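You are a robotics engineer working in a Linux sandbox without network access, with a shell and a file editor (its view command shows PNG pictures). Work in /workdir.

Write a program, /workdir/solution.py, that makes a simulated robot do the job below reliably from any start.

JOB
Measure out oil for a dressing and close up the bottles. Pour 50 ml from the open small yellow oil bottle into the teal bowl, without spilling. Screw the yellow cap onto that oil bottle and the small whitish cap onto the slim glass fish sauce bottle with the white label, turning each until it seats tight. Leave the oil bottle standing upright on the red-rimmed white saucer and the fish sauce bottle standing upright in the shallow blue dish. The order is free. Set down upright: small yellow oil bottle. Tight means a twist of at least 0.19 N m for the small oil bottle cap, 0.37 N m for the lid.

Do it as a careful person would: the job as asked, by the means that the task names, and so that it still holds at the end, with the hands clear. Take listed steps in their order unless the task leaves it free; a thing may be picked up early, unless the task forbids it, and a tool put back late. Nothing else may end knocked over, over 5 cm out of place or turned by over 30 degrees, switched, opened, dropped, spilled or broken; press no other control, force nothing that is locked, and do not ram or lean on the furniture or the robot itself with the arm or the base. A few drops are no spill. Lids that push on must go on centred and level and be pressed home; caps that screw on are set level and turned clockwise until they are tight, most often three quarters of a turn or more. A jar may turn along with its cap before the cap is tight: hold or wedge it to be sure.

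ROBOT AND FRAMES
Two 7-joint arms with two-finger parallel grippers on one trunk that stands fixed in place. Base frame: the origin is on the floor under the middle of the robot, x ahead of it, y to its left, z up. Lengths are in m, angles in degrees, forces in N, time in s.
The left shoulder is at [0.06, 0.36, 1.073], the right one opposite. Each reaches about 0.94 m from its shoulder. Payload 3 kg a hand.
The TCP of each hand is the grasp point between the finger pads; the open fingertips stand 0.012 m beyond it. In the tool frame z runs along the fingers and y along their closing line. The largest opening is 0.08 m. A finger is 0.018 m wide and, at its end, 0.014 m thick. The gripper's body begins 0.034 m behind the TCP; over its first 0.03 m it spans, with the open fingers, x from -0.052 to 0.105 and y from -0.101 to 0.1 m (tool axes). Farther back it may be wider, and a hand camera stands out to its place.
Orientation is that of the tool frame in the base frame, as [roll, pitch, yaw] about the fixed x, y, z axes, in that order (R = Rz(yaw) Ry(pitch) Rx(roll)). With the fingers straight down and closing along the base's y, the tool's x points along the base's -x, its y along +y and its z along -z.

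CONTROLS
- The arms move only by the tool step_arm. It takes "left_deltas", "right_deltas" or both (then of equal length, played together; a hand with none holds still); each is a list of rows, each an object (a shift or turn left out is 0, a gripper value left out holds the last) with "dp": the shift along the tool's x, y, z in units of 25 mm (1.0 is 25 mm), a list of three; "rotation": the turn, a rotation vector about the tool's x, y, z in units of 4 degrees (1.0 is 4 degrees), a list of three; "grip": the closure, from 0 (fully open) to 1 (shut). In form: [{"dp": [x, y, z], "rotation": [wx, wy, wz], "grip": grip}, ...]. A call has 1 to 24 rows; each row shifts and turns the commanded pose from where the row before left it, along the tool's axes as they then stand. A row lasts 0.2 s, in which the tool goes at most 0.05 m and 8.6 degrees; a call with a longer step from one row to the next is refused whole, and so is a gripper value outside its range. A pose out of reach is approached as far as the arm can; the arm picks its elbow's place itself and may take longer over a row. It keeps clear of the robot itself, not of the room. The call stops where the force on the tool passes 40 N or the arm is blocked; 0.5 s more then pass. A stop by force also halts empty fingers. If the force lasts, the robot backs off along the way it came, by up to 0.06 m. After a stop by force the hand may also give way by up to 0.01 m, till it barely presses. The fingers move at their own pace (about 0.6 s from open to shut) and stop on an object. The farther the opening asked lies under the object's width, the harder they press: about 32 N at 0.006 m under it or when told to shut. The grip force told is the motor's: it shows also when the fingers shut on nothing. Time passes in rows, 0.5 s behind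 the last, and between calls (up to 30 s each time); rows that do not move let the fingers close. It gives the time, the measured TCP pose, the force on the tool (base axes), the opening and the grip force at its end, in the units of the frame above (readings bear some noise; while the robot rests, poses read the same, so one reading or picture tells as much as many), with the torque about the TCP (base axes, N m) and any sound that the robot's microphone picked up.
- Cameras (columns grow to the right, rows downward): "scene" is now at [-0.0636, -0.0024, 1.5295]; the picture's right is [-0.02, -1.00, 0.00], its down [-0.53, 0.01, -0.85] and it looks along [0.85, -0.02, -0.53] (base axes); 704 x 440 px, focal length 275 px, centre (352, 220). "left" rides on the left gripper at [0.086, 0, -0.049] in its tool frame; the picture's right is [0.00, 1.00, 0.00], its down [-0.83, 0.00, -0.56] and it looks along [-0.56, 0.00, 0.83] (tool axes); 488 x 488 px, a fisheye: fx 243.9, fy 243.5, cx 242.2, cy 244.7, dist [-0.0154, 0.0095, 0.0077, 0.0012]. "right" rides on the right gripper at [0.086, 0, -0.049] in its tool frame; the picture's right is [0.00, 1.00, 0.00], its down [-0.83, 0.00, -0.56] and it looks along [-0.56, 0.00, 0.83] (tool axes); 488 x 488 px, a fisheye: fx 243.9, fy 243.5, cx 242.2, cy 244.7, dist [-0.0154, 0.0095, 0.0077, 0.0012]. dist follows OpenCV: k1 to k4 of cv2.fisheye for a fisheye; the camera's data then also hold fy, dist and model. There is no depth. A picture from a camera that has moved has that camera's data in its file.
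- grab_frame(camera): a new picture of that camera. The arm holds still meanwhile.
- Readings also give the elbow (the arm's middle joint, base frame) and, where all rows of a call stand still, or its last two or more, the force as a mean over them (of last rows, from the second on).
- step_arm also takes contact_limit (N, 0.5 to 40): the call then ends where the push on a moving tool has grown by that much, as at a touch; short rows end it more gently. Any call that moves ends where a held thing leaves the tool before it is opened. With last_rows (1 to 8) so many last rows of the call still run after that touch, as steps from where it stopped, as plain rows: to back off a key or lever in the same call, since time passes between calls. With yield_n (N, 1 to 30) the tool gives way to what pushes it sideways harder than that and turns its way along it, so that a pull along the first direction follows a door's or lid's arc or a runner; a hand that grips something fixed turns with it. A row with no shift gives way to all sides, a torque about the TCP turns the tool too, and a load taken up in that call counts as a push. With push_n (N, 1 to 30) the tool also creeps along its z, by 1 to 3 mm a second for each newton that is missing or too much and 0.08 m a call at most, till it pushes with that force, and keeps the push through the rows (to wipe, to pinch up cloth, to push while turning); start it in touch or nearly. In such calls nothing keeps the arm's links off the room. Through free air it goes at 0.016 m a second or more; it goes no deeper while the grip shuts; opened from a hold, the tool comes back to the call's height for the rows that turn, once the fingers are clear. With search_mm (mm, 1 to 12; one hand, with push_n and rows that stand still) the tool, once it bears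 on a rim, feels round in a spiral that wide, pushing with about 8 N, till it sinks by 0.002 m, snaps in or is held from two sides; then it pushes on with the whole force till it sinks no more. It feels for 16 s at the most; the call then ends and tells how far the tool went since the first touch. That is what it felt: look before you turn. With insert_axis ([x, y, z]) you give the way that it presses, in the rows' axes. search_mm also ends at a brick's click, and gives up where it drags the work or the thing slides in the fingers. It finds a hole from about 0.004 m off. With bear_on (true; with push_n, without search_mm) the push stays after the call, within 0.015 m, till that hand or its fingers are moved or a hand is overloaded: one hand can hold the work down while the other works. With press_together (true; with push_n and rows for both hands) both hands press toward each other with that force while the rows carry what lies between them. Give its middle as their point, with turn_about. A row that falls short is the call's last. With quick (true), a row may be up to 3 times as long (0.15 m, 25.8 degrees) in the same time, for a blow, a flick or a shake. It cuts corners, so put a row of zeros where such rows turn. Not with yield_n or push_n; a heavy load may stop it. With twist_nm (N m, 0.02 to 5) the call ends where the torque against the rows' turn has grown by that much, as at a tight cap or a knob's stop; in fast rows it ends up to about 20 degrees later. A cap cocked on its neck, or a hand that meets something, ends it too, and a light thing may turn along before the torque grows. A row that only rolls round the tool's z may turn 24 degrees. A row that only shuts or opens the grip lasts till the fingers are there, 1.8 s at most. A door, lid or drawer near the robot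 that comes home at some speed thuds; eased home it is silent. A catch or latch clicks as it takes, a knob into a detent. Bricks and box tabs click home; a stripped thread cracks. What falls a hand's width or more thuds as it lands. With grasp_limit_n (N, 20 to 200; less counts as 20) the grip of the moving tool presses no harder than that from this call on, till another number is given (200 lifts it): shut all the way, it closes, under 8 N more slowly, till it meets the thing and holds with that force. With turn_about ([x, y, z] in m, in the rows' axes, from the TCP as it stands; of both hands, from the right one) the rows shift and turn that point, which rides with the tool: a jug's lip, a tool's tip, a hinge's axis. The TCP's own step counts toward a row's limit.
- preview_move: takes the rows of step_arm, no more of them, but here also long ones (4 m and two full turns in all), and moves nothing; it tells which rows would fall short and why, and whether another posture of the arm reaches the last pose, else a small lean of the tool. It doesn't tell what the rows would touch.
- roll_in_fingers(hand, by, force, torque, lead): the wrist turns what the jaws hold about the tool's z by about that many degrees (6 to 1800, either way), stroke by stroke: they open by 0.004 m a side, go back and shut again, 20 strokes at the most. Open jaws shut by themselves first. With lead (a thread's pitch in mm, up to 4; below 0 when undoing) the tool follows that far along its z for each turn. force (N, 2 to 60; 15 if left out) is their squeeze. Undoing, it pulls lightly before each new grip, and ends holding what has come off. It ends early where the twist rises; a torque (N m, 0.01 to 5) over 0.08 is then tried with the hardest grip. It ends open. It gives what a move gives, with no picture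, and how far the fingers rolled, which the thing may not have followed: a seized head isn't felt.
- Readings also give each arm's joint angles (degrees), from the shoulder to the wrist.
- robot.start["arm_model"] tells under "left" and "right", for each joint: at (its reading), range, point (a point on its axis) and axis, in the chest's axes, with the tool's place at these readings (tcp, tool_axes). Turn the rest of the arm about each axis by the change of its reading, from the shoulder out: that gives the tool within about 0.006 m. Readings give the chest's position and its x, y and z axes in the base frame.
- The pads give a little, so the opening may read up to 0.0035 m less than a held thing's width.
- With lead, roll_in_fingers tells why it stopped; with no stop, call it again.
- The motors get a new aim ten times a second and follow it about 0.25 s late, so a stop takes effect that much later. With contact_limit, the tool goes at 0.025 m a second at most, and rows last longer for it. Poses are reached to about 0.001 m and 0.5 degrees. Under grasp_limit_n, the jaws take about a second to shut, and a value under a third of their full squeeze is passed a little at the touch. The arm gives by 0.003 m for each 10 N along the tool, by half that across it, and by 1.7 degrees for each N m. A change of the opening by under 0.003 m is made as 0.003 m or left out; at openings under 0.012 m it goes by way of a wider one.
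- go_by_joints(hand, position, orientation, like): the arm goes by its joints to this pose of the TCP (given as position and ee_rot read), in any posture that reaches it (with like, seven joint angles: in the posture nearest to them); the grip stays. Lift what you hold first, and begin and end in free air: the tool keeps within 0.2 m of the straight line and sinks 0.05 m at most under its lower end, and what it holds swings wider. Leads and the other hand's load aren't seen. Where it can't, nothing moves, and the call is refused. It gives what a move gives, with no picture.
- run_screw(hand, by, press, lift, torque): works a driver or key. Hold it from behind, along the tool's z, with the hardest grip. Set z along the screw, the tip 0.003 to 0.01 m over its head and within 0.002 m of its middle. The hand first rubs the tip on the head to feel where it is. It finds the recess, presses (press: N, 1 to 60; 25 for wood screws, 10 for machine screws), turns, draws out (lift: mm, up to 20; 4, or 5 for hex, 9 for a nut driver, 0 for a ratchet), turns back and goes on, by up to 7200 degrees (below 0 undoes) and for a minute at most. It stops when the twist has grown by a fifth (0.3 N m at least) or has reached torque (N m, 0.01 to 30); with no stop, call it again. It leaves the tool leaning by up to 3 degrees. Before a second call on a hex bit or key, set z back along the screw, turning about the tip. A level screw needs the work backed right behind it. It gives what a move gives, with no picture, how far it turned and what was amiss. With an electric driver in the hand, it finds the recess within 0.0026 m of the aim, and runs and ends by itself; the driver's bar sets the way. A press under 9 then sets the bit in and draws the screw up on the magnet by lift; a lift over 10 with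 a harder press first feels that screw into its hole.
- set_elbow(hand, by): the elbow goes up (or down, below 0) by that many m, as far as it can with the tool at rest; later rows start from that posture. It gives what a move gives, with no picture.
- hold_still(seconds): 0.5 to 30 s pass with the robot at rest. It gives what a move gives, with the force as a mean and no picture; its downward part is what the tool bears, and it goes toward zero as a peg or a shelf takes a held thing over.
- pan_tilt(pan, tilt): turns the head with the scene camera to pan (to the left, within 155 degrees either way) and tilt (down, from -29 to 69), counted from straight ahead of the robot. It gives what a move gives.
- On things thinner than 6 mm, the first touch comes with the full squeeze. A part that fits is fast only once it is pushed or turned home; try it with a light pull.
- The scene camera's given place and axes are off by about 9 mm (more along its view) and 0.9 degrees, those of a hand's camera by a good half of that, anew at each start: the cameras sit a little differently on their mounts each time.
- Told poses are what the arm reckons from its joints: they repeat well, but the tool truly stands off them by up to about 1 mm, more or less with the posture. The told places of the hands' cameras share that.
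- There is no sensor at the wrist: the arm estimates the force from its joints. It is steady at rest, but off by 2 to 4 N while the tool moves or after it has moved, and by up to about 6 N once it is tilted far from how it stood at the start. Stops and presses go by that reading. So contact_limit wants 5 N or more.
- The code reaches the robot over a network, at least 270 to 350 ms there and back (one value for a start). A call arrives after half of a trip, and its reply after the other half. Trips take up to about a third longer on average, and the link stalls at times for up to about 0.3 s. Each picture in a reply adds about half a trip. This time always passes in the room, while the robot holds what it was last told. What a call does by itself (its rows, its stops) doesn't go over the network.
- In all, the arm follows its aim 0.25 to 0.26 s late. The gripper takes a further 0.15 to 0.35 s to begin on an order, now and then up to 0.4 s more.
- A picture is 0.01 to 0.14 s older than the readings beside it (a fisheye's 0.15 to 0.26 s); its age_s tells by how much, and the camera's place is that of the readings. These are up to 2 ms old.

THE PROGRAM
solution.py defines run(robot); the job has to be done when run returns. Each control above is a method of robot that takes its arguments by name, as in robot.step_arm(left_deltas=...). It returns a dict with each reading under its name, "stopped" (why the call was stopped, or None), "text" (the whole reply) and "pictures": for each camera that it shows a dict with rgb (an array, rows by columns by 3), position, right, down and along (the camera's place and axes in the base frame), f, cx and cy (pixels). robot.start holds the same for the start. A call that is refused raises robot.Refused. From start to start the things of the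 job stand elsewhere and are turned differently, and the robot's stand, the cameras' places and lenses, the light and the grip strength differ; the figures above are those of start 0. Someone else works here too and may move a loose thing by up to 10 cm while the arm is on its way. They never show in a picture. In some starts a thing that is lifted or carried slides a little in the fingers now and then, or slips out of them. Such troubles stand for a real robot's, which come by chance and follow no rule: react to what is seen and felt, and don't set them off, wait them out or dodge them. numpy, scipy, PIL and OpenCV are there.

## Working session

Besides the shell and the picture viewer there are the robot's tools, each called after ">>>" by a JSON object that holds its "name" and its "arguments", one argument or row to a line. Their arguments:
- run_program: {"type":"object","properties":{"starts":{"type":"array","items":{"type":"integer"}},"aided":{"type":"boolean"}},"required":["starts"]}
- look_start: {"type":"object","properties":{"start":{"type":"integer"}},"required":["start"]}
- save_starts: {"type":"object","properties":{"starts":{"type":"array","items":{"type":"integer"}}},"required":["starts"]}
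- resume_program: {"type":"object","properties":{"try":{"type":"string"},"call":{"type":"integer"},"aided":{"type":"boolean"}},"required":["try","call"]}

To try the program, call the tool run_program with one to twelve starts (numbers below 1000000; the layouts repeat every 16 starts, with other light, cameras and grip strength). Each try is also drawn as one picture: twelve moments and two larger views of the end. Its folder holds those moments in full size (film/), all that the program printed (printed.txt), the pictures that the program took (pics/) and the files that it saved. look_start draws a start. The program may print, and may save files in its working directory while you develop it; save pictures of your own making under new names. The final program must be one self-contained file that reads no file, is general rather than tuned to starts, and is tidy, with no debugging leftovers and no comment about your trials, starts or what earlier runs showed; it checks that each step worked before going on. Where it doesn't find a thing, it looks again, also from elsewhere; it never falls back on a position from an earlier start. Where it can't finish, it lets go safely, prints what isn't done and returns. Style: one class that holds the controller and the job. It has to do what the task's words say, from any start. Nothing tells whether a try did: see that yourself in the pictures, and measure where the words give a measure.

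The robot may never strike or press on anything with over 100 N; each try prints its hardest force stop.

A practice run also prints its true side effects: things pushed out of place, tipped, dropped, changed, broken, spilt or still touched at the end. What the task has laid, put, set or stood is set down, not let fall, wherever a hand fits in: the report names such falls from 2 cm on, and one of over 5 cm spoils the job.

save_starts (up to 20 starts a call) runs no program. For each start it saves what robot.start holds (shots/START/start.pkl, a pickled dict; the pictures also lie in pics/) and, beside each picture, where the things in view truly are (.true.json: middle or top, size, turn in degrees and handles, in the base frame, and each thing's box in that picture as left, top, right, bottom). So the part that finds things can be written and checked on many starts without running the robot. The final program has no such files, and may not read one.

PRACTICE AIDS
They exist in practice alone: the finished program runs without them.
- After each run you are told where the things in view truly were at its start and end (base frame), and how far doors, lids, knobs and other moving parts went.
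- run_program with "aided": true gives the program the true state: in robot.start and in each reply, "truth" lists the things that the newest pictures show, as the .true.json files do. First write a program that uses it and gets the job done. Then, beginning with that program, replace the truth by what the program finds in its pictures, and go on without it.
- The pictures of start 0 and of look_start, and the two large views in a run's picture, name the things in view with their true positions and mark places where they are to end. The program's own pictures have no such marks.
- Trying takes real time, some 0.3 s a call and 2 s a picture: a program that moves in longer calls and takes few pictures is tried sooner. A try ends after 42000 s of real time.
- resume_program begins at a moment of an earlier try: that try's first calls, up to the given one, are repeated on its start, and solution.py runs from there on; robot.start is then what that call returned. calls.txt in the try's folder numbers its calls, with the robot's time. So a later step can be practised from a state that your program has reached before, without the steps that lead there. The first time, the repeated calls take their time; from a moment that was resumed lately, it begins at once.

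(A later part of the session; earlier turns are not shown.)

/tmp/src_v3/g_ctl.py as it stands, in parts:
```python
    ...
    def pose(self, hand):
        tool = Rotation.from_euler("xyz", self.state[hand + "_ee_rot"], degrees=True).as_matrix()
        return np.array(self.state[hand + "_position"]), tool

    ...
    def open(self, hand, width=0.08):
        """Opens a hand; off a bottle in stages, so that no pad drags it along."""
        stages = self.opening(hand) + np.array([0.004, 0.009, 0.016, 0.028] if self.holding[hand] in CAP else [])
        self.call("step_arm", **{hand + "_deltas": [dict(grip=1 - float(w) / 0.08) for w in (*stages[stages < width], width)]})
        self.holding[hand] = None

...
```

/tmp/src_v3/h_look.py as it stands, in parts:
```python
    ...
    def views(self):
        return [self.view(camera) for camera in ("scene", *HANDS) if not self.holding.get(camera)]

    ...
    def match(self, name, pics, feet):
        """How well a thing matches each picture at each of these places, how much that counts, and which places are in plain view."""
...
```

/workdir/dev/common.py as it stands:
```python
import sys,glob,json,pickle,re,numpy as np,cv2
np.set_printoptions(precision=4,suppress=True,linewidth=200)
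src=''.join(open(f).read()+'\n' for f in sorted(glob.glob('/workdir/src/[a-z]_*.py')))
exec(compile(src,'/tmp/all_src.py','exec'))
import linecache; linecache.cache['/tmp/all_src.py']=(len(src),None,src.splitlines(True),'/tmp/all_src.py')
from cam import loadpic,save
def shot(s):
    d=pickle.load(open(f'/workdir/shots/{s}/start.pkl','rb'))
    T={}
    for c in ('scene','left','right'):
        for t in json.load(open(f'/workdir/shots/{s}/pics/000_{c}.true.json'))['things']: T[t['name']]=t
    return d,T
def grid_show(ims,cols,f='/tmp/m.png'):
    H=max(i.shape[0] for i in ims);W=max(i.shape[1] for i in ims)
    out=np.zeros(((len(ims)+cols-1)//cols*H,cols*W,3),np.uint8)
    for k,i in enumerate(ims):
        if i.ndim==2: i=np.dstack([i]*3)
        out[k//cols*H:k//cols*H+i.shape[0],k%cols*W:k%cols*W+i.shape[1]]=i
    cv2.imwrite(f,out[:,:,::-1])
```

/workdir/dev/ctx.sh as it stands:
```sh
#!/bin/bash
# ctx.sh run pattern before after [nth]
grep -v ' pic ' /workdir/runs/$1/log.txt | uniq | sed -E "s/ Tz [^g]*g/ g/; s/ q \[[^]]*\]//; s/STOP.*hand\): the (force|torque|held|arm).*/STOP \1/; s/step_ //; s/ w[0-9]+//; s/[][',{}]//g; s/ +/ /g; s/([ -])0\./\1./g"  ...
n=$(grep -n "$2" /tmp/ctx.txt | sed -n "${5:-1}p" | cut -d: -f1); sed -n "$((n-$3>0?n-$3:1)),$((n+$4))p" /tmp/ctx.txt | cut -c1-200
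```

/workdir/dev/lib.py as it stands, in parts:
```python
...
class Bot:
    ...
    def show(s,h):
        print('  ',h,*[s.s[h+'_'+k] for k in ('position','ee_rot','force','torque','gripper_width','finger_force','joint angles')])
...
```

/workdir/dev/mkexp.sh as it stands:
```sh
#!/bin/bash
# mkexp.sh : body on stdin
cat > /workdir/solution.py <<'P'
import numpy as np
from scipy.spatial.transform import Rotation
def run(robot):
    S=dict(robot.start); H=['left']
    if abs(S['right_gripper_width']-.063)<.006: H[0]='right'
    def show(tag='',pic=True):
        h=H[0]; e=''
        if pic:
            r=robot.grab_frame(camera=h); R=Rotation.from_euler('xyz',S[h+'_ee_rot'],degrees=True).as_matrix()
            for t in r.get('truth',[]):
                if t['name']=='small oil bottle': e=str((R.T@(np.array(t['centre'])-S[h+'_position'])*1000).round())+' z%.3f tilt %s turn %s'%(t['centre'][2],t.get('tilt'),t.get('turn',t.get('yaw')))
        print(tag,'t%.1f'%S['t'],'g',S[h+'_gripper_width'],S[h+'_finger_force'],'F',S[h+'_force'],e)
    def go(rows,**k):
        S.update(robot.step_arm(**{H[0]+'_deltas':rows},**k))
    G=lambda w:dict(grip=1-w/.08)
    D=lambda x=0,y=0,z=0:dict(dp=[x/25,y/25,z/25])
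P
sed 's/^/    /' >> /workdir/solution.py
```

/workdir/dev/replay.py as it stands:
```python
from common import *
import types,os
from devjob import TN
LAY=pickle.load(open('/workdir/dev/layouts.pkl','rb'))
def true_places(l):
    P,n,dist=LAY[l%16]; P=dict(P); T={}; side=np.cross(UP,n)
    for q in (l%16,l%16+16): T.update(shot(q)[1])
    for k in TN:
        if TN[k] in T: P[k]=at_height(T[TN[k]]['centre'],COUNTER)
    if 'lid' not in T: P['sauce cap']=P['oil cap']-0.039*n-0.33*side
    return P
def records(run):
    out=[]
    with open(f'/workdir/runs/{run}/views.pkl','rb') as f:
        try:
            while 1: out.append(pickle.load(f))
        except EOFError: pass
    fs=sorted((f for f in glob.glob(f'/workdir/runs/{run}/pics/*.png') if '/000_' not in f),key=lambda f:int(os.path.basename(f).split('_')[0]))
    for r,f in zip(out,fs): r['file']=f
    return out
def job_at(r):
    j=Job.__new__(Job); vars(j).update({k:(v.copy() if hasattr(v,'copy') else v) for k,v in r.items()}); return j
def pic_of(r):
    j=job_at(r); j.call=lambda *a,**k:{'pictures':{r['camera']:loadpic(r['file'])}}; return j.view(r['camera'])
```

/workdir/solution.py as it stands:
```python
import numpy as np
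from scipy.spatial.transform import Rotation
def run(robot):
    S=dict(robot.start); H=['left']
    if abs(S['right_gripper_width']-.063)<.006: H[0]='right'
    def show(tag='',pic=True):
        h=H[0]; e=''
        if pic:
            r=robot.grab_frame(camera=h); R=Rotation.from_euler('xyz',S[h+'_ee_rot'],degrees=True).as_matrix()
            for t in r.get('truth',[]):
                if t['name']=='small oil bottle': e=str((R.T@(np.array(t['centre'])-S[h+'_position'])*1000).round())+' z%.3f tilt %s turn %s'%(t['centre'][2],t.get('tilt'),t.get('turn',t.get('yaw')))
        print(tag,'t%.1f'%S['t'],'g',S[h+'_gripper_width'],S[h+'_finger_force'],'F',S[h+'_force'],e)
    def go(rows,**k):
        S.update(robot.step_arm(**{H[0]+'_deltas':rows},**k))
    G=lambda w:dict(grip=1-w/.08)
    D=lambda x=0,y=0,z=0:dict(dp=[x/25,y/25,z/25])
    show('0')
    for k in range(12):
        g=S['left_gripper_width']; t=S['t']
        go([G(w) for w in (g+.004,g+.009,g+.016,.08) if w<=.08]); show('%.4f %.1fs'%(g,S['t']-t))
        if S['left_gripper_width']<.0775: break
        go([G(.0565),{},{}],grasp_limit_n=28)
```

>>> {"name": "resume_program", "arguments": {
  "try": "021_start10",
  "call": 91,
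  "aided": true
}}

```text
start 10: the program ran to its end; ended at 208 s after 37 calls; force stops 0; side effects: small oil is still touched; picture: runs/028_start10/film.png
truly, at the start (base frame, m): fish sauce bottle middle [0.568, 0.352, 1.004], turned -53.0 degrees; shallow dish middle [0.759, 0.218, 0.935], turned -89.0 degrees; small oil bottle middle [0.581, 0.652, 1.043], turned -55.0 degrees; cheese bowl middle [0.721, 0.509, 0.948], turned 35.0 degrees; saucer middle [0.497, 0.948, 0.927], turned -34.0 degrees
truly, at the end (base frame, m): fish sauce bottle middle [0.568, 0.352, 1.004], turned -53.0 degrees; shallow dish middle [0.759, 0.218, 0.935], turned -89.0 degrees; small oil bottle middle [0.58, 0.651, 1.043], turned -48.0 degrees; cheese bowl middle [0.721, 0.509, 0.948], turned 35.0 degrees; saucer middle [0.497, 0.948, 0.927], turned -34.0 degrees; tall plastic tub middle [0.778, 0.754, 1.056], turned -51.0 degrees; tall tub lid middle [0.778, 0.754, 1.196], turned -51.0 degrees; lid middle [0.645, 0.334, 0.929], turned -51.0 degrees; annatto tub middle [0.918, 0.616, 1.163], turned -51.0 degrees; annatto tub lid middle [0.918, 0.616, 1.191], turned -51.0 degrees; colander middle [0.619, 0.649, 0.606], turned -51.0 degrees; storage box middle [0.978, 0.543, 1.025], turned -51.0 degrees; storage box lid middle [0.978, 0.543, 1.134], turned -51.0 degrees; blender plug middle [0.554, 1.092, 0.941], turned -149.0 degrees
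0 t147.6 g 0.0621 22.7 F [-1.8, -1.6, -3.6] [33.  0.  3.] z1.043 tilt 0 turn -53.0
0.0621 2.9s t150.5 g 0.078 0.1 F [-1.1, -2.2, -0.1] [33.  0.  4.] z1.043 tilt 0 turn -52.0
0.0619 2.3s t155.9 g 0.078 0.1 F [-1.4, -2.6, -0.9] [33.  0.  4.] z1.043 tilt 0 turn -52.0
0.0619 2.4s t160.9 g 0.078 0.1 F [-1.5, -2.1, -0.5] [33.  0.  4.] z1.043 tilt 0 turn -52.0
0.0616 2.3s t165.7 g 0.0777 0.1 F [-0.9, -2.3, 0.8] [33.  1.  3.] z1.043 tilt 0 turn -51.0
0.0614 2.3s t170.5 g 0.08 0.1 F [-1.2, -1.9, 0.7] [33.  1.  3.] z1.043 tilt 0 turn -50.0
0.0614 2.3s t175.3 g 0.0777 0.1 F [-0.9, -3.0, 0.0] [33.  1.  3.] z1.043 tilt 0 turn -49.0
0.0610 2.1s t179.9 g 0.08 0.2 F [-2.1, -1.9, 0.6] [33.  0.  3.] z1.043 tilt 0 turn -49.0
0.0610 1.9s t184.5 g 0.08 0.1 F [-2.4, -2.9, -0.2] [33.  1.  3.] z1.043 tilt 0 turn -48.0
0.0614 2.5s t189.9 g 0.08 0.1 F [-1.0, -2.2, 0.9] [33.  1.  3.] z1.043 tilt 0 turn -48.0
0.0614 2.2s t194.6 g 0.08 0.1 F [-1.8, -2.2, 1.0] [33. -0.  2.] z1.043 tilt 0 turn -48.0
0.0610 2.0s t199.5 g 0.0798 0.0 F [-1.5, -3.1, 0.5] [33.  0.  3.] z1.043 tilt 0 turn -48.0
0.0614 2.5s t204.7 g 0.08 0.1 F [-0.9, -1.5, -0.3] [33.  0.  3.] z1.043 tilt 0 turn -48.0
```

```bash
cd /workdir/dev && cat > t42.py <<'E'
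from replay import *
import collections
S=collections.defaultdict(list)
for f in sorted(glob.glob('/workdir/runs/*/views.pkl')):
    run=f.split('/')[3]
    if run[:3] not in sys.argv[1:]: continue
    R=records(run); last={}
    for l in open(f.replace('views.pkl','log.txt')):
        m=re.match(r'(\d+) \S+ ([lr]) t([\d.]+) (?:w\d+ )?\[([^]]*)\].* g ([\d.]+) ([\d.]+) ',l)
        if not m: continue
        n,h,t,P,g,F=int(m[1]),m[2],float(m[3]),np.array(eval(m[4])),float(m[5]),float(m[6]); p=last.get(h); H={'l':'left','r':'right'}[h]
        if p and p[2]>9 and p[1]>.015 and g>p[1]+.008:
            b=[r for r in R if r['n']<n][-1]; a=next((r for r in R if r['n']>n),None); k=b['holding'][H]
            if k in CAP and a and k in a['T']:
                a=[r for r in R if a['n']<=r['n']<=a['n']+2 and r['state'][H+'_position']==a['state'][H+'_position']][-1]
                M=job_at(a if gap(a['state'][H+'_position'],P)<.1 else b).pose(H)[1]; d=M.T@(a['T'][k]['centre']-P)*1000
                S[run[:3],k].append((int(run.split('start')[1]),n,d[1],d[2],p[1]*1000,g*1000,t-tl))
        last[h]=(t,g,F); tl=t
for r,v in sorted(S.items()):
    a=np.array(v); print(r,len(a),'y',np.quantile(a[:,2],[.05,.5,.95]).round(1),'z',np.quantile(a[:,3],[.05,.5,.95]).round(1))
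    print('      ',*[np.round(x,1).tolist() for x in v if abs(x[2])>3 or abs(x[3]-3.5)>2.5][:8])
E
python t42.py 013 015 019 021; grep -h -o "grasp_limit_n': [0-9]*" ../runs/013_start0/log.txt | sort | uniq -c
```

```text
('013', 'oil') 91 y [-1.1  0.1  1. ] z [-0.8  3.3  4.9]
       [14.0, 120.0, 0.1, -0.3, 56.7, 79.9, 1.8] [14.0, 177.0, -0.3, 0.1, 61.0, 79.9, 1.5] [2.0, 48.0, 0.7, 6.1, 61.0, 79.8, 1.4] [2.0, 73.0, 0.1, 0.5, 58.9, 79.8, 1.5] [2.0, 423.0, -0.4, -1.2, 58.4, 80.0, 1.5] [3.0, 243.0, -0.2, 0.7, 60.0, 79.8, 1.4] [5.0, 223.0, -12.0, -16.6, 63.7, 79.7, 1.4] [5.0, 445.0, -12.2, -16.9, 63.7, 79.5, 1.4]
('013', 'sauce') 31 y [-14.4   0.2   4. ] z [0.4 2.5 4.5]
       [0.0, 290.0, -19.6, 1.6, 21.4, 79.9, 1.6] [12.0, 314.0, 2.3, 0.5, 21.3, 79.9, 1.7] [3.0, 459.0, 5.7, 3.3, 21.3, 80.1, 2.7] [4.0, 49.0, 19.1, 3.3, 21.6, 79.9, 1.6] [4.0, 195.0, 0.2, 0.6, 41.6, 79.7, 1.4] [7.0, 518.0, -0.2, 0.4, 21.4, 79.6, 2.1] [7.0, 588.0, -15.9, -2.1, 21.4, 80.0, 2.5] [9.0, 221.0, -12.9, 1.4, 41.5, 79.9, 1.7]
('015', 'oil') 3 y [ 1.4  3.2 10.4] z [-17.6  25.5  54.7]
       [12.0, 50.0, 3.2, 25.5, 66.7, 79.7, 1.9] [13.0, 49.0, 1.2, -22.4, 67.2, 80.1, 1.8] [15.0, 159.0, 11.2, 57.9, 66.9, 79.9, 1.8]
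('015', 'sauce') 16 y [-3.2  0.3  3.1] z [0.1 1.8 3.6]
       [1.0, 296.0, 0.4, 0.2, 41.6, 79.9, 2.6] [11.0, 212.0, -3.2, 2.6, 41.5, 79.6, 2.2] [13.0, 268.0, 6.3, 2.3, 41.4, 80.1, 2.0] [15.0, 40.0, -0.2, -0.2, 21.8, 79.8, 2.8] [19.0, 330.0, 0.5, 6.4, 41.6, 79.8, 2.6] [4.0, 112.0, -3.3, 1.2, 41.6, 79.9, 2.1]
('019', 'oil') 76 y [-16.2  -0.1   1.1] z [-5.   3.3 12.2]
       [1.0, 73.0, -16.4, -9.3, 61.7, 77.5, 2.2] [11.0, 177.0, 1.4, 0.8, 61.9, 77.9, 2.3] [12.0, 49.0, -15.5, -4.3, 64.3, 79.9, 1.7] [12.0, 97.0, -19.0, -1.2, 64.0, 79.9, 2.1] [12.0, 144.0, -18.3, -3.5, 64.0, 79.9, 2.1] [12.0, 335.0, 3.3, 4.8, 65.1, 79.9, 2.0] [13.0, 48.0, 0.1, 6.6, 65.1, 80.1, 2.1] [13.0, 74.0, 0.9, 18.2, 63.9, 80.1, 2.8]
('019', 'sauce') 30 y [-1.1  0.4  2.1] z [0.1 2.1 4.8]
       [1.0, 218.0, 0.7, 0.4, 41.6, 79.9, 2.2] [12.0, 438.0, 10.1, -0.7, 21.9, 79.7, 2.7] [12.0, 511.0, 0.7, 6.3, 41.8, 79.7, 2.1] [12.0, 570.0, 2.4, 0.1, 21.3, 79.9, 2.6] [15.0, 41.0, 1.4, 0.2, 21.7, 79.8, 2.2] [15.0, 112.0, -0.0, 0.2, 41.1, 79.6, 2.0] [15.0, 245.0, -1.2, 0.6, 21.3, 80.0, 2.4] [23.0, 432.0, 0.1, 0.7, 40.6, 79.7, 2.1]
('021', 'oil') 67 y [-1.1  0.   0.9] z [-12.    3.3   4.5]
       [10.0, 92.0, -5.3, -41.8, 62.1, 75.0, 6.9] [203.0, 51.0, 11.9, -14.5, 62.2, 78.5, 2.4] [203.0, 91.0, -0.9, 1.0, 62.5, 78.5, 2.0] [203.0, 344.0, -281.2, -393.8, 63.1, 74.9, 11.1] [205.0, 48.0, -4.0, -6.1, 63.4, 79.7, 1.8] [214.0, 177.0, 1.3, -40.6, 62.3, 80.3, 3.1]
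('021', 'sauce') 32 y [-3.4 -0.1  2.6] z [0.5 2.5 5.7]
       [211.0, 319.0, -1.2, 8.9, 21.1, 80.0, 2.6] [211.0, 472.0, -4.1, 1.2, 21.1, 79.6, 2.0] [215.0, 273.0, 3.2, 2.2, 21.6, 79.7, 2.8] [217.0, 180.0, -0.2, 0.8, 21.3, 79.9, 2.5] [217.0, 252.0, -4.7, 2.5, 41.7, 79.7, 2.1] [218.0, 469.0, 0.7, 0.2, 21.6, 79.4, 2.6] [5.0, 317.0, 21.1, -1.1, 21.4, 79.5, 2.0]
     14 grasp_limit_n': 200
      5 grasp_limit_n': 30
```

```bash
cd /workdir && cat > dev/cyc.txt <<'E'
rng=np.random.default_rng(SEED); out=[]
def tr():
    r=robot.grab_frame(camera='scene'); R=Rotation.from_euler('xyz',S['left_ee_rot'],degrees=True).as_matrix()
    return [(R.T@(np.array(t['centre'])-S['left_position'])*1000) for t in r['truth'] if t['name']=='small oil bottle'][0]
for k in range(COUNT):
    y=rng.uniform(1,3)*(-1)**k
    go([D(x=-1.5,y=y)])
    g=S['left_gripper_width']; t=S['t']
    go([G(w) for w in ((g+.004,g+.009,g+.016,.08) if STAGED else (.08,)) if w<=.08]); d=tr()
    out.append('%.1f/%.0f,%.0f'%(S['t']-t,d[1],d[2]))
    if S['left_gripper_width']<.0772 or S['left_finger_force']>1 or abs(d[1])>3.4:
        go([D(z=-8)]); e=tr()
        if e[2]-d[2]<4: print('STUCK',k,S['left_gripper_width'],d); break
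        d=e
    go([dict(D(x=d[0]-33,y=d[1],z=d[2]-BACK),rotation=[rng.uniform(-1,1),0,0])])
    go([G(.0565),{},{}],grasp_limit_n=28)
print(*out)
E
(echo "SEED,COUNT,STAGED,BACK=0,40,1,3"; cat dev/cyc.txt) | dev/mkexp.sh
```

```text
(no output)
```

>>> {"name": "resume_program", "arguments": {
  "try": "021_start10",
  "call": 91,
  "aided": true
}}

```text
start 10: the program ran to its end; ended at 447 s after 200 calls; force stops 0; side effects: small oil is still touched; picture: runs/029_start10/film.png
truly, at the start (base frame, m): fish sauce bottle middle [0.568, 0.352, 1.004], turned -53.0 degrees; shallow dish middle [0.759, 0.218, 0.935], turned -89.0 degrees; small oil bottle middle [0.581, 0.652, 1.043], turned -55.0 degrees; cheese bowl middle [0.721, 0.509, 0.948], turned 35.0 degrees; saucer middle [0.497, 0.948, 0.927], turned -34.0 degrees
truly, at the end (base frame, m): fish sauce bottle middle [0.568, 0.352, 1.004], turned -53.0 degrees; shallow dish middle [0.759, 0.218, 0.935], turned -89.0 degrees; small oil bottle middle [0.588, 0.638, 1.043], turned -53.0 degrees; cheese bowl middle [0.721, 0.509, 0.948], turned 35.0 degrees; saucer middle [0.497, 0.948, 0.927], turned -34.0 degrees; tall plastic tub middle [0.778, 0.754, 1.056], turned -51.0 degrees; tall tub lid middle [0.778, 0.754, 1.196], turned -51.0 degrees; lid middle [0.645, 0.334, 0.929], turned -51.0 degrees; annatto tub middle [0.918, 0.616, 1.163], turned -51.0 degrees; annatto tub lid middle [0.918, 0.616, 1.191], turned -51.0 degrees; storage box middle [0.978, 0.543, 1.025], turned -51.0 degrees; colander middle [0.619, 0.649, 0.606], turned -51.0 degrees; storage box lid middle [0.978, 0.543, 1.134], turned -51.0 degrees
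3.1/0,3 2.3/-0,4 2.9/1,2 2.8/1,3 1.9/0,3 2.3/1,3 2.2/-0,3 2.2/1,3 1.8/1,3 2.7/0,2 2.6/-0,4 2.6/0,3 2.0/0,3 1.9/1,2 2.9/1,4 3.1/1,3 2.3/0,3 3.0/1,2 2.3/-0,4 2.7/1,3 2.9/0,2 2.6/1,2 2.4/0,3 2.9/0,2 2.3/1,3 2.6/1,3 2.9/1,4 2.7/0,2 1.9/-1,4 2.9/-0,2 2.2/-1,3 2.6/0,4 2.7/1,3 2.8/0,3 2.2/1,3 2.9/0,1 2.7/0,2 2.6/-0,3 1.9/-0,4 2.7/1,3
```

```bash
cd /workdir && dev/mkexp.sh <<'E'
go([G(w) for w in (.0661,.08)]); show('two')
E
```

```text
(no output)
```

>>> {"name": "resume_program", "arguments": {
  "try": "021_start10",
  "call": 91,
  "aided": true
}}

```text
start 10: the program ran to its end; ended at 150 s after 2 calls; force stops 0; side effects: small oil is still touched; picture: runs/030_start10/film.png
truly, at the start (base frame, m): fish sauce bottle middle [0.568, 0.352, 1.004], turned -53.0 degrees; shallow dish middle [0.759, 0.218, 0.935], turned -89.0 degrees; small oil bottle middle [0.581, 0.652, 1.043], turned -55.0 degrees; cheese bowl middle [0.721, 0.509, 0.948], turned 35.0 degrees; saucer middle [0.497, 0.948, 0.927], turned -34.0 degrees
truly, at the end (base frame, m): fish sauce bottle middle [0.568, 0.352, 1.004], turned -53.0 degrees; shallow dish middle [0.759, 0.218, 0.935], turned -89.0 degrees; small oil bottle middle [0.576, 0.652, 1.043], turned -56.0 degrees; cheese bowl middle [0.721, 0.509, 0.948], turned 35.0 degrees; saucer middle [0.497, 0.948, 0.927], turned -34.0 degrees; tall plastic tub middle [0.778, 0.754, 1.056], turned -51.0 degrees; tall tub lid middle [0.778, 0.754, 1.196], turned -51.0 degrees; lid middle [0.645, 0.334, 0.929], turned -51.0 degrees; annatto tub middle [0.918, 0.616, 1.163], turned -51.0 degrees; annatto tub lid middle [0.918, 0.616, 1.191], turned -51.0 degrees; colander middle [0.619, 0.649,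 0.606], turned -51.0 degrees; storage box middle [0.978, 0.543, 1.025], turned -51.0 degrees; storage box lid middle [0.978, 0.543, 1.134], turned -51.0 degrees; blender plug middle [0.554, 1.092, 0.941], turned -149.0 degrees
two t149.5 g 0.0764 0.0 F [1.5, -1.8, 2.3] [33. -4.  0.] z1.043 tilt 0 turn -56.0
```

```bash
cd /workdir && cat dev/exp1.py | head -40; cd dev; ./ctx.sh 020_start2 "^100 " 8 8; ./ctx.sh 015_start19 "^72 " 4 6
```

```text
def exp_pour(s,name,plan):
    s.approach(name,plan); hand=plan['hand']; home=s.places['oil'].copy(); vol=s.gauge(plan,0.11); top=brim_tilt(vol)-9; h0=plan['heading']
    sign=1
    V=[(.088,.003,0,21),(.1,.007,0,21),(.1,.0005,0,21),(.1,.003,0,21),(.1,.003,56.5,28),(.1,.003,56.5,28)]
    for h,back,cmd,lim in V:
        s.locate(hand,'oil'); want=s.T['oil']['yaw']-10*sign; hd=h0+(want-h0+18)%36-18
        s.move(hand,[side_pose(s.places['oil'],hd,h,0.05)],0.02); s.locate(hand,'oil')
        s.move(hand,[side_pose(s.places['oil'],hd,h,b) for b in (0.045,back)],0.015)
        s.call('step_arm',**{hand+'_deltas':[dict(grip=1-cmd/80),{},{}]},grasp_limit_n=lim); s.holding[hand]='oil'
        route=s.lifted_route(plan); lean=[pouring_pose(s.places['bowl'],plan['facing'],plan['direction'],t) for t in np.linspace(0,top,17)]
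        s.move(hand,route[:1],0.02); s.view(hand); p,M=s.pose(hand); T=s.T['oil']
        info='%.0f/%.0f/%d r%.0f %.1f %.0fN z%.1f'%(h*1000,back*1000,lim,sign*((T['yaw']-hd+18)%36-18),1000*s.opening(hand),s.state[hand+'_finger_force'],(M.T@(T['centre']-p))[2]*1000)
        s.move(hand,route[1:]+lean,0.02); pic=s.view(hand); oil_bottle_in_hand(in_tool_frame(pic,s.offsets[hand]),h)
        lag=np.degrees(np.arccos(s.pose(hand)[1][2,0]))-s.T['oil']['tilt']
        s.move_back(hand,route+lean,0.02); s.view(hand); t=s.T['oil']['tilt']
        print('EXP',info,'L%.0f,%d'%(lag,t))
        p,M=side_pose(home,hd,h,back); M2=M@turn([0,-t,0])
        s.move(hand,[(p+0.02*UP,M2)],0.015); s.lower(hand,p[2]-0.005,7); s.open(hand); s.places['oil']=home.copy()
        s.move(hand,[side_pose(home,hd,h,0.05)],0.015)
    raise KeyboardInterrupt
Dev.pour=exp_pour
 INHAND oil -8. . 8. 62 71.6
 LIE 70. . 3. 1. . . .00
96 l t157.4 .8141 .1541 1.0606 F -1.2 1.5 -2.0 g .0605 16.9 
 INHAND oil -10. -1. 5. 2 .0
EXP 100/3/28 r3 61.9 21N z1.8 L102
98 l t159.2 .8167 .1515 1.052 F .7 -.5 19.4 g .0607 16.9 
99 l t160.2 .8158 .1522 1.047 F -.4 -1.5 24.1 g .0619 21.2 
Trouble: the left hand didnt get where it should: out of reach.
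100 l t174.1 .817 .1548 1.0469 F .9 2.4 5.2 g .0725 .1 
101 l t177.3 .676 .2265 1.2977 F -1.5 1.2 -3.0 g .08 .6 
102 l t178.3 .6676 .2338 1.3113 F -.1 1.2 -2.8 g .0803 .7 
103 go_by l t182.5 .4581 .4016 1.3387 F .5 -.8 -2.6 g .0798 .0 
 TRUTH MOVED oil .817 .15 1.051 .467 .4 1.338 109
 TRACK | bowl .53 | oil .00<0.00@125 | dish .78 | saucer .44 | sauce .54 | oil cap .13 | sauce cap .77 | ( oil oil cap)
107 go_by l t186.9 .6529 .3951 1.3093 F -1.1 -.1 -.8 g .0798 .0 
 TRUTH MOVED oil .468 .399 1.338 .66 .401 1.305 92
 TRUTH MOVED oil cap .727 .217 .927 .709 .223 .927 0
 INHAND oil 14. -. 4. 55 71.8
 INHAND oil 14. -. 4. 55 71.8
 LIE 70. . 3. 1. . . .00
71 l t90.5 .7021 .1128 1.004 F .4 -1.3 -2.1 g .0611 22.0 STOP held
72 l t95.8 .6807 .1403 1.0604 F 2.0 .4 -.5 g .0647 .1 
73 l t97.6 .6809 .1409 1.0599 F 1.5 .9 -.3 g .0798 .1 
Trouble: the oil bottle slipped out of the left hand.
74 l t101.1 .5946 .1156 1.3104 F 1.1 -1.0 -1.9 g .0798 .1 
75 go_by l t105.1 .448 .4567 1.3398 F .8 .4 .1 g .0798 .0 
 TRUTH MOVED oil .714 .11 1.017 .745 .102 .954 90
 TRUTH MOVED bowl .86 .06 .948 .947 .034 .966 55
```

```bash
cd /workdir && dev/mkexp.sh <<'E'
go([G(w) for w in (.0661,)]); show('one')
go([G(.0565),{},{}],grasp_limit_n=28); show('close')
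go([G(.08)]); show('open')
E
```

```text
(no output)
```

>>> {"name": "resume_program", "arguments": {
  "try": "021_start10",
  "call": 91,
  "aided": true
}}

```text
start 10: the program ran to its end; ended at 159 s after 6 calls; force stops 0; side effects: small oil is still touched; picture: runs/031_start10/film.png
truly, at the start (base frame, m): fish sauce bottle middle [0.568, 0.352, 1.004], turned -53.0 degrees; shallow dish middle [0.759, 0.218, 0.935], turned -89.0 degrees; small oil bottle middle [0.581, 0.652, 1.043], turned -55.0 degrees; cheese bowl middle [0.721, 0.509, 0.948], turned 35.0 degrees; saucer middle [0.497, 0.948, 0.927], turned -34.0 degrees
truly, at the end (base frame, m): fish sauce bottle middle [0.568, 0.352, 1.004], turned -53.0 degrees; shallow dish middle [0.759, 0.218, 0.935], turned -89.0 degrees; small oil bottle middle [0.577, 0.652, 1.043], turned -56.0 degrees; cheese bowl middle [0.721, 0.509, 0.948], turned 35.0 degrees; saucer middle [0.497, 0.948, 0.927], turned -34.0 degrees; tall plastic tub middle [0.778, 0.754, 1.056], turned -51.0 degrees; tall tub lid middle [0.778, 0.754, 1.196], turned -51.0 degrees; lid middle [0.645, 0.334, 0.929], turned -51.0 degrees; annatto tub middle [0.918, 0.616, 1.163], turned -51.0 degrees; annatto tub lid middle [0.918, 0.616, 1.191], turned -51.0 degrees; colander middle [0.619, 0.649, 0.606], turned -51.0 degrees; storage box middle [0.978, 0.543, 1.025], turned -51.0 degrees; storage box lid middle [0.978, 0.543, 1.134], turned -51.0 degrees; blender plug middle [0.554, 1.092, 0.941], turned -149.0 degrees
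one t149.1 g 0.0681 8.2 F [-0.9, -2.0, 0.6] [33. -0.  1.] z1.043 tilt 0 turn -56.0
close t151.3 g 0.0683 24.6 F [0.9, -1.4, 4.6] [33.  0.  1.] z1.043 tilt 0 turn -56.0
open t158.0 g 0.0747 0.1 F [0.7, -3.1, 0.4] [33. -3.  0.] z1.043 tilt 0 turn -56.0
```

```bash
cd /workdir && dev/mkexp.sh <<'E'
go([G(.08)]); show('open')
E
```

```text
(no output)
```

>>> {"name": "resume_program", "arguments": {
  "try": "021_start10",
  "call": 91,
  "aided": true
}}

```text
start 10: the program ran to its end; ended at 150 s after 2 calls; force stops 0; side effects: none; picture: runs/032_start10/film.png
truly, at the start (base frame, m): fish sauce bottle middle [0.568, 0.352, 1.004], turned -53.0 degrees; shallow dish middle [0.759, 0.218, 0.935], turned -89.0 degrees; small oil bottle middle [0.581, 0.652, 1.043], turned -55.0 degrees; cheese bowl middle [0.721, 0.509, 0.948], turned 35.0 degrees; saucer middle [0.497, 0.948, 0.927], turned -34.0 degrees
truly, at the end (base frame, m): fish sauce bottle middle [0.568, 0.352, 1.004], turned -53.0 degrees; shallow dish middle [0.759, 0.218, 0.935], turned -89.0 degrees; small oil bottle middle [0.581, 0.653, 1.043], turned -53.0 degrees; cheese bowl middle [0.721, 0.509, 0.948], turned 35.0 degrees; saucer middle [0.497, 0.948, 0.927], turned -34.0 degrees; tall plastic tub middle [0.778, 0.754, 1.056], turned -51.0 degrees; tall tub lid middle [0.778, 0.754, 1.196], turned -51.0 degrees; lid middle [0.645, 0.334, 0.929], turned -51.0 degrees; annatto tub middle [0.918, 0.616, 1.163], turned -51.0 degrees; annatto tub lid middle [0.918, 0.616, 1.191], turned -51.0 degrees; colander middle [0.619, 0.649, 0.606], turned -51.0 degrees; storage box middle [0.978, 0.543, 1.025], turned -51.0 degrees; storage box lid middle [0.978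, 0.543, 1.134], turned -51.0 degrees; blender plug middle [0.554, 1.092, 0.941], turned -149.0 degrees
open t149.1 g 0.08 0.1 F [-1.6, -1.6, 0.2] [33.  0.  3.] z1.043 tilt 0 turn -53.0
```

```bash
cd /workdir && cat > dev/cyc.txt <<'E'
import time; t0=time.time()
rng=np.random.default_rng(SEED); out=[]; n=0
def tr():
    r=robot.grab_frame(camera='scene'); R=Rotation.from_euler('xyz',S['left_ee_rot'],degrees=True).as_matrix()
    return [np.r_[R.T@(np.array(t['centre'])-S['left_position'])*1000,t['yaw']] for t in r['truth'] if t['name']=='small oil bottle'][0]
for k in range(COUNT):
    go([G(.08)]); d=tr()
    if S['left_gripper_width']<.0772 or S['left_finger_force']>1 or abs(d[1])>3.4:
        go([D(z=-8)]); e=tr(); out.append('odd%s'%d.round())
        if e[2]-d[2]<4: out.append('STUCK %s'%S['left_gripper_width']); break
        d=e
    go([dict(D(x=d[0]-33,y=d[1],z=d[2]-BACK),rotation=[rng.uniform(-1.5,1.5),0,0])])
    go([G(.0565),{}],grasp_limit_n=28); g=S['left_gripper_width']; out.append('%.0f'%(g*1000))
    for i in range(INNER):
        w=g+rng.uniform(.0035,.0055); go([G(w),{},G(.0565)]); n+=1
        if S['left_gripper_width']>g+.003: out.append('WEDGE n%d +%.1f %s %s'%(n,(w-g)*1000,S['left_gripper_width'],tr().round())); break
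print(*out,n,'%.0fs'%(time.time()-t0))
E
(echo "SEED,COUNT,INNER,BACK=0,25,6,3"; cat dev/cyc.txt) | dev/mkexp.sh
```

```text
(no output)
```

>>> {"name": "resume_program", "arguments": {
  "try": "021_start10",
  "call": 91,
  "aided": true
}}

```text
start 10: the program ran to its end; ended at 599 s after 250 calls; force stops 0; side effects: hot sauce bottle tipped; blue dish was pushed out of place; small oil is still touched; picture: runs/033_start10/film.png
truly, at the start (base frame, m): fish sauce bottle middle [0.568, 0.352, 1.004], turned -53.0 degrees; shallow dish middle [0.759, 0.218, 0.935], turned -89.0 degrees; small oil bottle middle [0.581, 0.652, 1.043], turned -55.0 degrees; cheese bowl middle [0.721, 0.509, 0.948], turned 35.0 degrees; saucer middle [0.497, 0.948, 0.927], turned -34.0 degrees
truly, at the end (base frame, m): fish sauce bottle middle [0.646, 0.28, 0.941], turned -137.0 degrees; shallow dish middle [0.752, 0.224, 0.952], turned -84.0 degrees; small oil bottle middle [0.583, 0.637, 1.043], turned -36.0 degrees; cheese bowl middle [0.721, 0.509, 0.948], turned 35.0 degrees; saucer middle [0.497, 0.948, 0.927], turned -34.0 degrees; small oil bottle cap middle [0.466, 0.614, 0.927], turned -51.0 degrees; tall plastic tub middle [0.778, 0.754, 1.056], turned -51.0 degrees; tall tub lid middle [0.778, 0.754, 1.196], turned -51.0 degrees; annatto tub middle [0.918, 0.616, 1.163], turned -51.0 degrees; annatto tub lid middle [0.918, 0.616, 1.191], turned -51.0 degrees; storage box middle [0.978, 0.543, 1.025], turned -51.0 degrees; colander middle [0.619, 0.649, 0.606], turned -51.0 degrees; storage box lid middle [0.978, 0.543, 1.134], turned -51.0 degrees
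62 62 63 61 62 61 61 62 61 61 61 62 62 63 64 63 64 63 64 64 64 64 64 64 64 150 2390s
```

```bash
cd /workdir && dev/mkexp.sh <<'E'
R=lambda x=0,y=0,z=0:dict(rotation=[x/4,y/4,z/4])
go([D(x=-1.5)]*2); show('press')
go([R(x=-2)]*4); show('yaw-')
go([R(x=2)]*4); show('yaw0')
go([R(x=2)]*4); show('yaw+')
go([R(x=-2)]*4); show('yaw0')
go([D(x=1.5)]*2+[D(z=-6)]); show('back6')
E
```

```text
(no output)
```

>>> {"name": "resume_program", "arguments": {
  "try": "021_start10",
  "call": 92,
  "aided": true
}}

```text
start 10: the program ran to its end; ended at 167 s after 12 calls; force stops 0; side effects: small oil is still touched; picture: runs/034_start10/film.png
truly, at the start (base frame, m): fish sauce bottle middle [0.568, 0.352, 1.004], turned -53.0 degrees; shallow dish middle [0.759, 0.218, 0.935], turned -89.0 degrees; small oil bottle middle [0.581, 0.652, 1.043], turned -55.0 degrees; cheese bowl middle [0.721, 0.509, 0.948], turned 35.0 degrees; saucer middle [0.497, 0.948, 0.927], turned -34.0 degrees
truly, at the end (base frame, m): fish sauce bottle middle [0.568, 0.352, 1.004], turned -53.0 degrees; shallow dish middle [0.759, 0.218, 0.935], turned -89.0 degrees; small oil bottle middle [0.573, 0.648, 1.043], turned -56.0 degrees; cheese bowl middle [0.721, 0.509, 0.948], turned 35.0 degrees; tall plastic tub middle [0.778, 0.754, 1.056], turned -51.0 degrees; tall tub lid middle [0.778, 0.754, 1.196], turned -51.0 degrees; lid middle [0.645, 0.334, 0.929], turned -51.0 degrees; annatto tub middle [0.918, 0.616, 1.163], turned -51.0 degrees; annatto tub lid middle [0.918, 0.616, 1.191], turned -51.0 degrees; colander middle [0.619, 0.649, 0.606], turned -51.0 degrees; storage box middle [0.978, 0.543, 1.025], turned -51.0 degrees; storage box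 lid middle [0.978, 0.543, 1.134], turned -51.0 degrees
press t155.7 g 0.0752 0.0 F [0.4, -4.1, 6.2] [33. -4.  1.] z1.043 tilt 0 turn -56.0
yaw- t158.0 g 0.0757 0.0 F [-0.4, -5.2, 9.9] [33. -4.  2.] z1.043 tilt 0 turn -64.0
yaw0 t160.1 g 0.0764 0.1 F [-1.9, -3.4, 11.6] [33. -4.  0.] z1.043 tilt 0 turn -56.0
yaw+ t162.3 g 0.0773 0.1 F [-4.8, -4.9, 11.9] [33. -4.  0.] z1.043 tilt 0 turn -48.0
yaw0 t164.5 g 0.0782 0.0 F [-1.1, -2.9, 10.8] [33. -5.  0.] z1.043 tilt 0 turn -56.0
back6 t166.4 g 0.0782 0.0 F [-0.5, -0.1, 2.9] [32. -4.  1.] z1.043 tilt 0 turn -56.0
```

```bash
cd /workdir && dev/mkexp.sh <<'E'
R=lambda x=0,y=0,z=0:dict(rotation=[x/4,y/4,z/4])
go([D(x=-1.5)]*8,contact_limit=30); show('press')
go([D(x=-1.0)]*2+[{}]*10); show('press')
go([R(x=-2)]*4); show('yaw-')
go([R(x=2)]*8); show('yaw+')
go([R(x=-2)]*4); show('yaw0')
go([D(z=-1.5)]*6); show('back9')
go([D(z=-1.5)]*6); show('back18')
go([D(x=1.5)]*5); show('up')
for k in range(3): S.update(robot.hold_still(seconds=15)); show('wait')
go([D(z=-8)]); show('back')
E
```

```text
(no output)
```

>>> {"name": "resume_program", "arguments": {
  "try": "021_start10",
  "call": 92,
  "aided": true
}}

```text
start 10: the program ran to its end; ended at 227 s after 24 calls; force stops 0; side effects: small oil is still touched; picture: runs/035_start10/film.png
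truly, at the start (base frame, m): fish sauce bottle middle [0.568, 0.352, 1.004], turned -53.0 degrees; shallow dish middle [0.759, 0.218, 0.935], turned -89.0 degrees; small oil bottle middle [0.581, 0.652, 1.043], turned -55.0 degrees; cheese bowl middle [0.721, 0.509, 0.948], turned 35.0 degrees; saucer middle [0.497, 0.948, 0.927], turned -34.0 degrees
truly, at the end (base frame, m): fish sauce bottle middle [0.568, 0.352, 1.004], turned -53.0 degrees; shallow dish middle [0.759, 0.218, 0.935], turned -89.0 degrees; small oil bottle middle [0.564, 0.639, 1.043], turned -48.0 degrees; cheese bowl middle [0.721, 0.509, 0.948], turned 35.0 degrees; tall plastic tub middle [0.778, 0.754, 1.056], turned -51.0 degrees; tall tub lid middle [0.778, 0.754, 1.196], turned -51.0 degrees; lid middle [0.645, 0.334, 0.929], turned -51.0 degrees; annatto tub middle [0.918, 0.616, 1.163], turned -51.0 degrees; annatto tub lid middle [0.918, 0.616, 1.191], turned -51.0 degrees; colander middle [0.619, 0.649, 0.606], turned -51.0 degrees; storage box middle [0.978, 0.543, 1.025], turned -51.0 degrees; storage box lid middle [0.978, 0.543, 1.134], turned -51.0 degrees
press t156.9 g 0.0752 0.0 F [-5.8, -7.0, 26.6] [33. -3.  1.] z1.043 tilt 0 turn -56.0
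press t160.7 g 0.077 0.1 F [-7.2, -4.3, 37.3] [33. -4.  0.] z1.043 tilt 0 turn -56.0
yaw- t162.9 g 0.0782 0.0 F [-2.0, -6.9, 33.7] [33. -5.  0.] z1.043 tilt 0 turn -63.0
yaw+ t165.8 g 0.0784 0.0 F [-4.7, -1.5, 36.2] [33. -5.  0.] z1.043 tilt 0 turn -48.0
yaw0 t168.0 g 0.0794 0.0 F [-1.8, -6.1, 33.8] [33. -5.  0.] z1.043 tilt 0 turn -55.0
back9 t170.7 g 0.0794 0.1 F [6.0, 4.4, 30.0] [33. -5.  0.] z1.044 tilt 1 turn -56.0
back18 t173.2 g 0.0796 0.1 F [6.1, 7.8, 31.0] [33. -5.  1.] z1.044 tilt 1 turn -56.0
up t175.5 g 0.0796 0.0 F [3.2, 1.8, 14.9] [33. -5.  0.] z1.043 tilt 0 turn -56.0
wait t191.8 g 0.0798 0.0 F [2.8, 1.8, 15.5] [33. -5.  1.] z1.043 tilt 0 turn -56.0
wait t208.1 g 0.08 0.1 F [0.5, 1.2, 15.7] [33. -5.  2.] z1.043 tilt 0 turn -54.0
wait t224.4 g 0.08 0.0 F [-0.8, 1.0, 16.1] [33. -5.  2.] z1.043 tilt 0 turn -54.0
back t226.0 g 0.08 0.1 F [-1.0, 4.5, 16.4] [33. -6.  5.] z1.043 tilt 0 turn -48.0
```

```bash
cd /workdir && tail -2 runs/035_start10/calls.txt; dev/mkexp.sh <<'E'
go([D(x=-1.5)]*4); show('press')
for k in range(10):
    go([D(z=-1.5)]*2+[{}]*16); show('back%d'%(3*k+3))
E
```

```text
115 226.0 s step_arm
116 226.3 s grab_frame
```

>>> {"name": "resume_program", "arguments": {
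  "try": "021_start10",
  "call": 92,
  "aided": true
}}

```text
start 10: the program ran to its end; ended at 206 s after 22 calls; force stops 0; side effects: small oil is still touched; picture: runs/036_start10/film.png
truly, at the start (base frame, m): fish sauce bottle middle [0.568, 0.352, 1.004], turned -53.0 degrees; shallow dish middle [0.759, 0.218, 0.935], turned -89.0 degrees; small oil bottle middle [0.581, 0.652, 1.043], turned -55.0 degrees; cheese bowl middle [0.721, 0.509, 0.948], turned 35.0 degrees; saucer middle [0.497, 0.948, 0.927], turned -34.0 degrees
truly, at the end (base frame, m): fish sauce bottle middle [0.568, 0.352, 1.004], turned -53.0 degrees; shallow dish middle [0.759, 0.218, 0.935], turned -89.0 degrees; small oil bottle middle [0.561, 0.634, 1.043], turned -49.0 degrees; cheese bowl middle [0.721, 0.509, 0.948], turned 35.0 degrees; tall plastic tub middle [0.778, 0.754, 1.056], turned -51.0 degrees; tall tub lid middle [0.778, 0.754, 1.196], turned -51.0 degrees; lid middle [0.645, 0.334, 0.929], turned -51.0 degrees; annatto tub middle [0.918, 0.616, 1.163], turned -51.0 degrees; annatto tub lid middle [0.918, 0.616, 1.191], turned -51.0 degrees; colander middle [0.619, 0.649, 0.606], turned -51.0 degrees; storage box middle [0.978, 0.543, 1.025], turned -51.0 degrees; storage box lid middle [0.978, 0.543, 1.134], turned -51.0 degrees
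press t156.1 g 0.0752 0.0 F [-1.4, -2.2, 15.2] [33. -3.  1.] z1.043 tilt 0 turn -56.0
back3 t161.0 g 0.0768 0.0 F [3.6, 0.7, 15.7] [33. -4.  0.] z1.043 tilt 0 turn -56.0
back6 t166.0 g 0.078 0.1 F [3.6, 0.1, 14.2] [32. -4.  1.] z1.043 tilt 1 turn -56.0
back9 t170.9 g 0.0789 0.1 F [1.6, 1.9, 14.0] [32. -5.  1.] z1.043 tilt 1 turn -56.0
back12 t175.8 g 0.0794 0.0 F [3.1, 3.0, 13.0] [32. -5.  0.] z1.043 tilt 1 turn -56.0
back15 t180.7 g 0.0796 0.1 F [1.8, 2.7, 13.5] [32. -5.  1.] z1.043 tilt 1 turn -56.0
back18 t185.7 g 0.0798 0.0 F [1.2, 3.2, 14.2] [32. -5.  0.] z1.043 tilt 1 turn -56.0
back21 t190.6 g 0.08 0.0 F [0.0, 2.6, 14.5] [32. -5.  1.] z1.043 tilt 0 turn -56.0
back24 t195.6 g 0.08 0.1 F [-0.5, 2.6, 16.3] [32. -5.  1.] z1.043 tilt 1 turn -55.0
back27 t200.5 g 0.08 0.0 F [-0.4, 2.5, 16.3] [32. -6.  3.] z1.043 tilt 0 turn -53.0
back30 t205.5 g 0.08 0.1 F [-2.9, 3.1, 15.6] [32. -6.  4.] z1.043 tilt 0 turn -49.0
```

```bash
cd /workdir && tail -1 runs/036_start10/calls.txt; dev/mkexp.sh <<'E'
for k in range(6):
    go([D(z=-1.5)]*2+[{}]*16); show('back%d'%(3*k+3))
go([G(.0565),{},{}],grasp_limit_n=28); show('close')
go([G(.08)]); show('open')
go([D(z=-2)]*5); show('back')
E
```

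```text
114 205.8 s grab_frame
```

>>> {"name": "resume_program", "arguments": {
  "try": "036_start10",
  "call": 114,
  "aided": true
}}

```text
start 10: the program ran to its end; ended at 243 s after 18 calls; force stops 0; side effects: none; picture: runs/037_start10/film.png
truly, at the start (base frame, m): fish sauce bottle middle [0.568, 0.352, 1.004], turned -53.0 degrees; shallow dish middle [0.759, 0.218, 0.935], turned -89.0 degrees; small oil bottle middle [0.581, 0.652, 1.043], turned -55.0 degrees; cheese bowl middle [0.721, 0.509, 0.948], turned 35.0 degrees; saucer middle [0.497, 0.948, 0.927], turned -34.0 degrees
truly, at the end (base frame, m): fish sauce bottle middle [0.568, 0.352, 1.004], turned -53.0 degrees; shallow dish middle [0.759, 0.218, 0.935], turned -89.0 degrees; small oil bottle middle [0.564, 0.624, 1.043], turned -45.0 degrees; cheese bowl middle [0.721, 0.509, 0.948], turned 35.0 degrees; saucer middle [0.497, 0.948, 0.927], turned -34.0 degrees; small oil bottle cap middle [0.466, 0.614, 0.927], turned -51.0 degrees; tall plastic tub middle [0.778, 0.754, 1.056], turned -51.0 degrees; lid middle [0.645, 0.334, 0.929], turned -51.0 degrees; tall tub lid middle [0.778, 0.754, 1.196], turned -51.0 degrees; annatto tub middle [0.918, 0.616, 1.163], turned -51.0 degrees; colander middle [0.619, 0.649, 0.606], turned -51.0 degrees; annatto tub lid middle [0.918, 0.616, 1.191], turned -51.0 degrees; storage box middle [0.978, 0.543, 1.025], turned -51.0 degrees
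back3 t210.4 g 0.08 0.1 F [-2.0, 4.6, 15.3] [32. -6.  5.] z1.043 tilt 1 turn -48.0
back6 t215.3 g 0.08 0.0 F [0.6, 3.5, 15.6] [32. -7.  6.] z1.043 tilt 1 turn -48.0
back9 t220.3 g 0.08 0.0 F [0.0, 4.9, 15.2] [33. -6.  6.] z1.043 tilt 1 turn -48.0
back12 t225.3 g 0.08 0.1 F [-2.6, -2.4, -0.5] [39. -6. 13.] z1.043 tilt 0 turn -47.0
back15 t230.2 g 0.08 0.0 F [-1.7, -1.8, 0.5] [39. -6. 15.] z1.043 tilt 0 turn -46.0
back18 t235.1 g 0.08 0.1 F [-1.4, -1.7, -0.3] [40. -6. 18.] z1.043 tilt 0 turn -45.0
close t237.7 g 0.0612 20.1 F [-1.0, -2.2, -0.1] [39.  0. 18.] z1.043 tilt 0 turn -45.0
open t239.7 g 0.08 0.1 F [-1.6, -1.8, -0.2] [39.  0. 18.] z1.043 tilt 0 turn -45.0
back t242.0 g 0.08 0.1 F [-1.2, -2.4, 0.4] [39.  0. 28.] z1.043 tilt 0 turn -45.0
```

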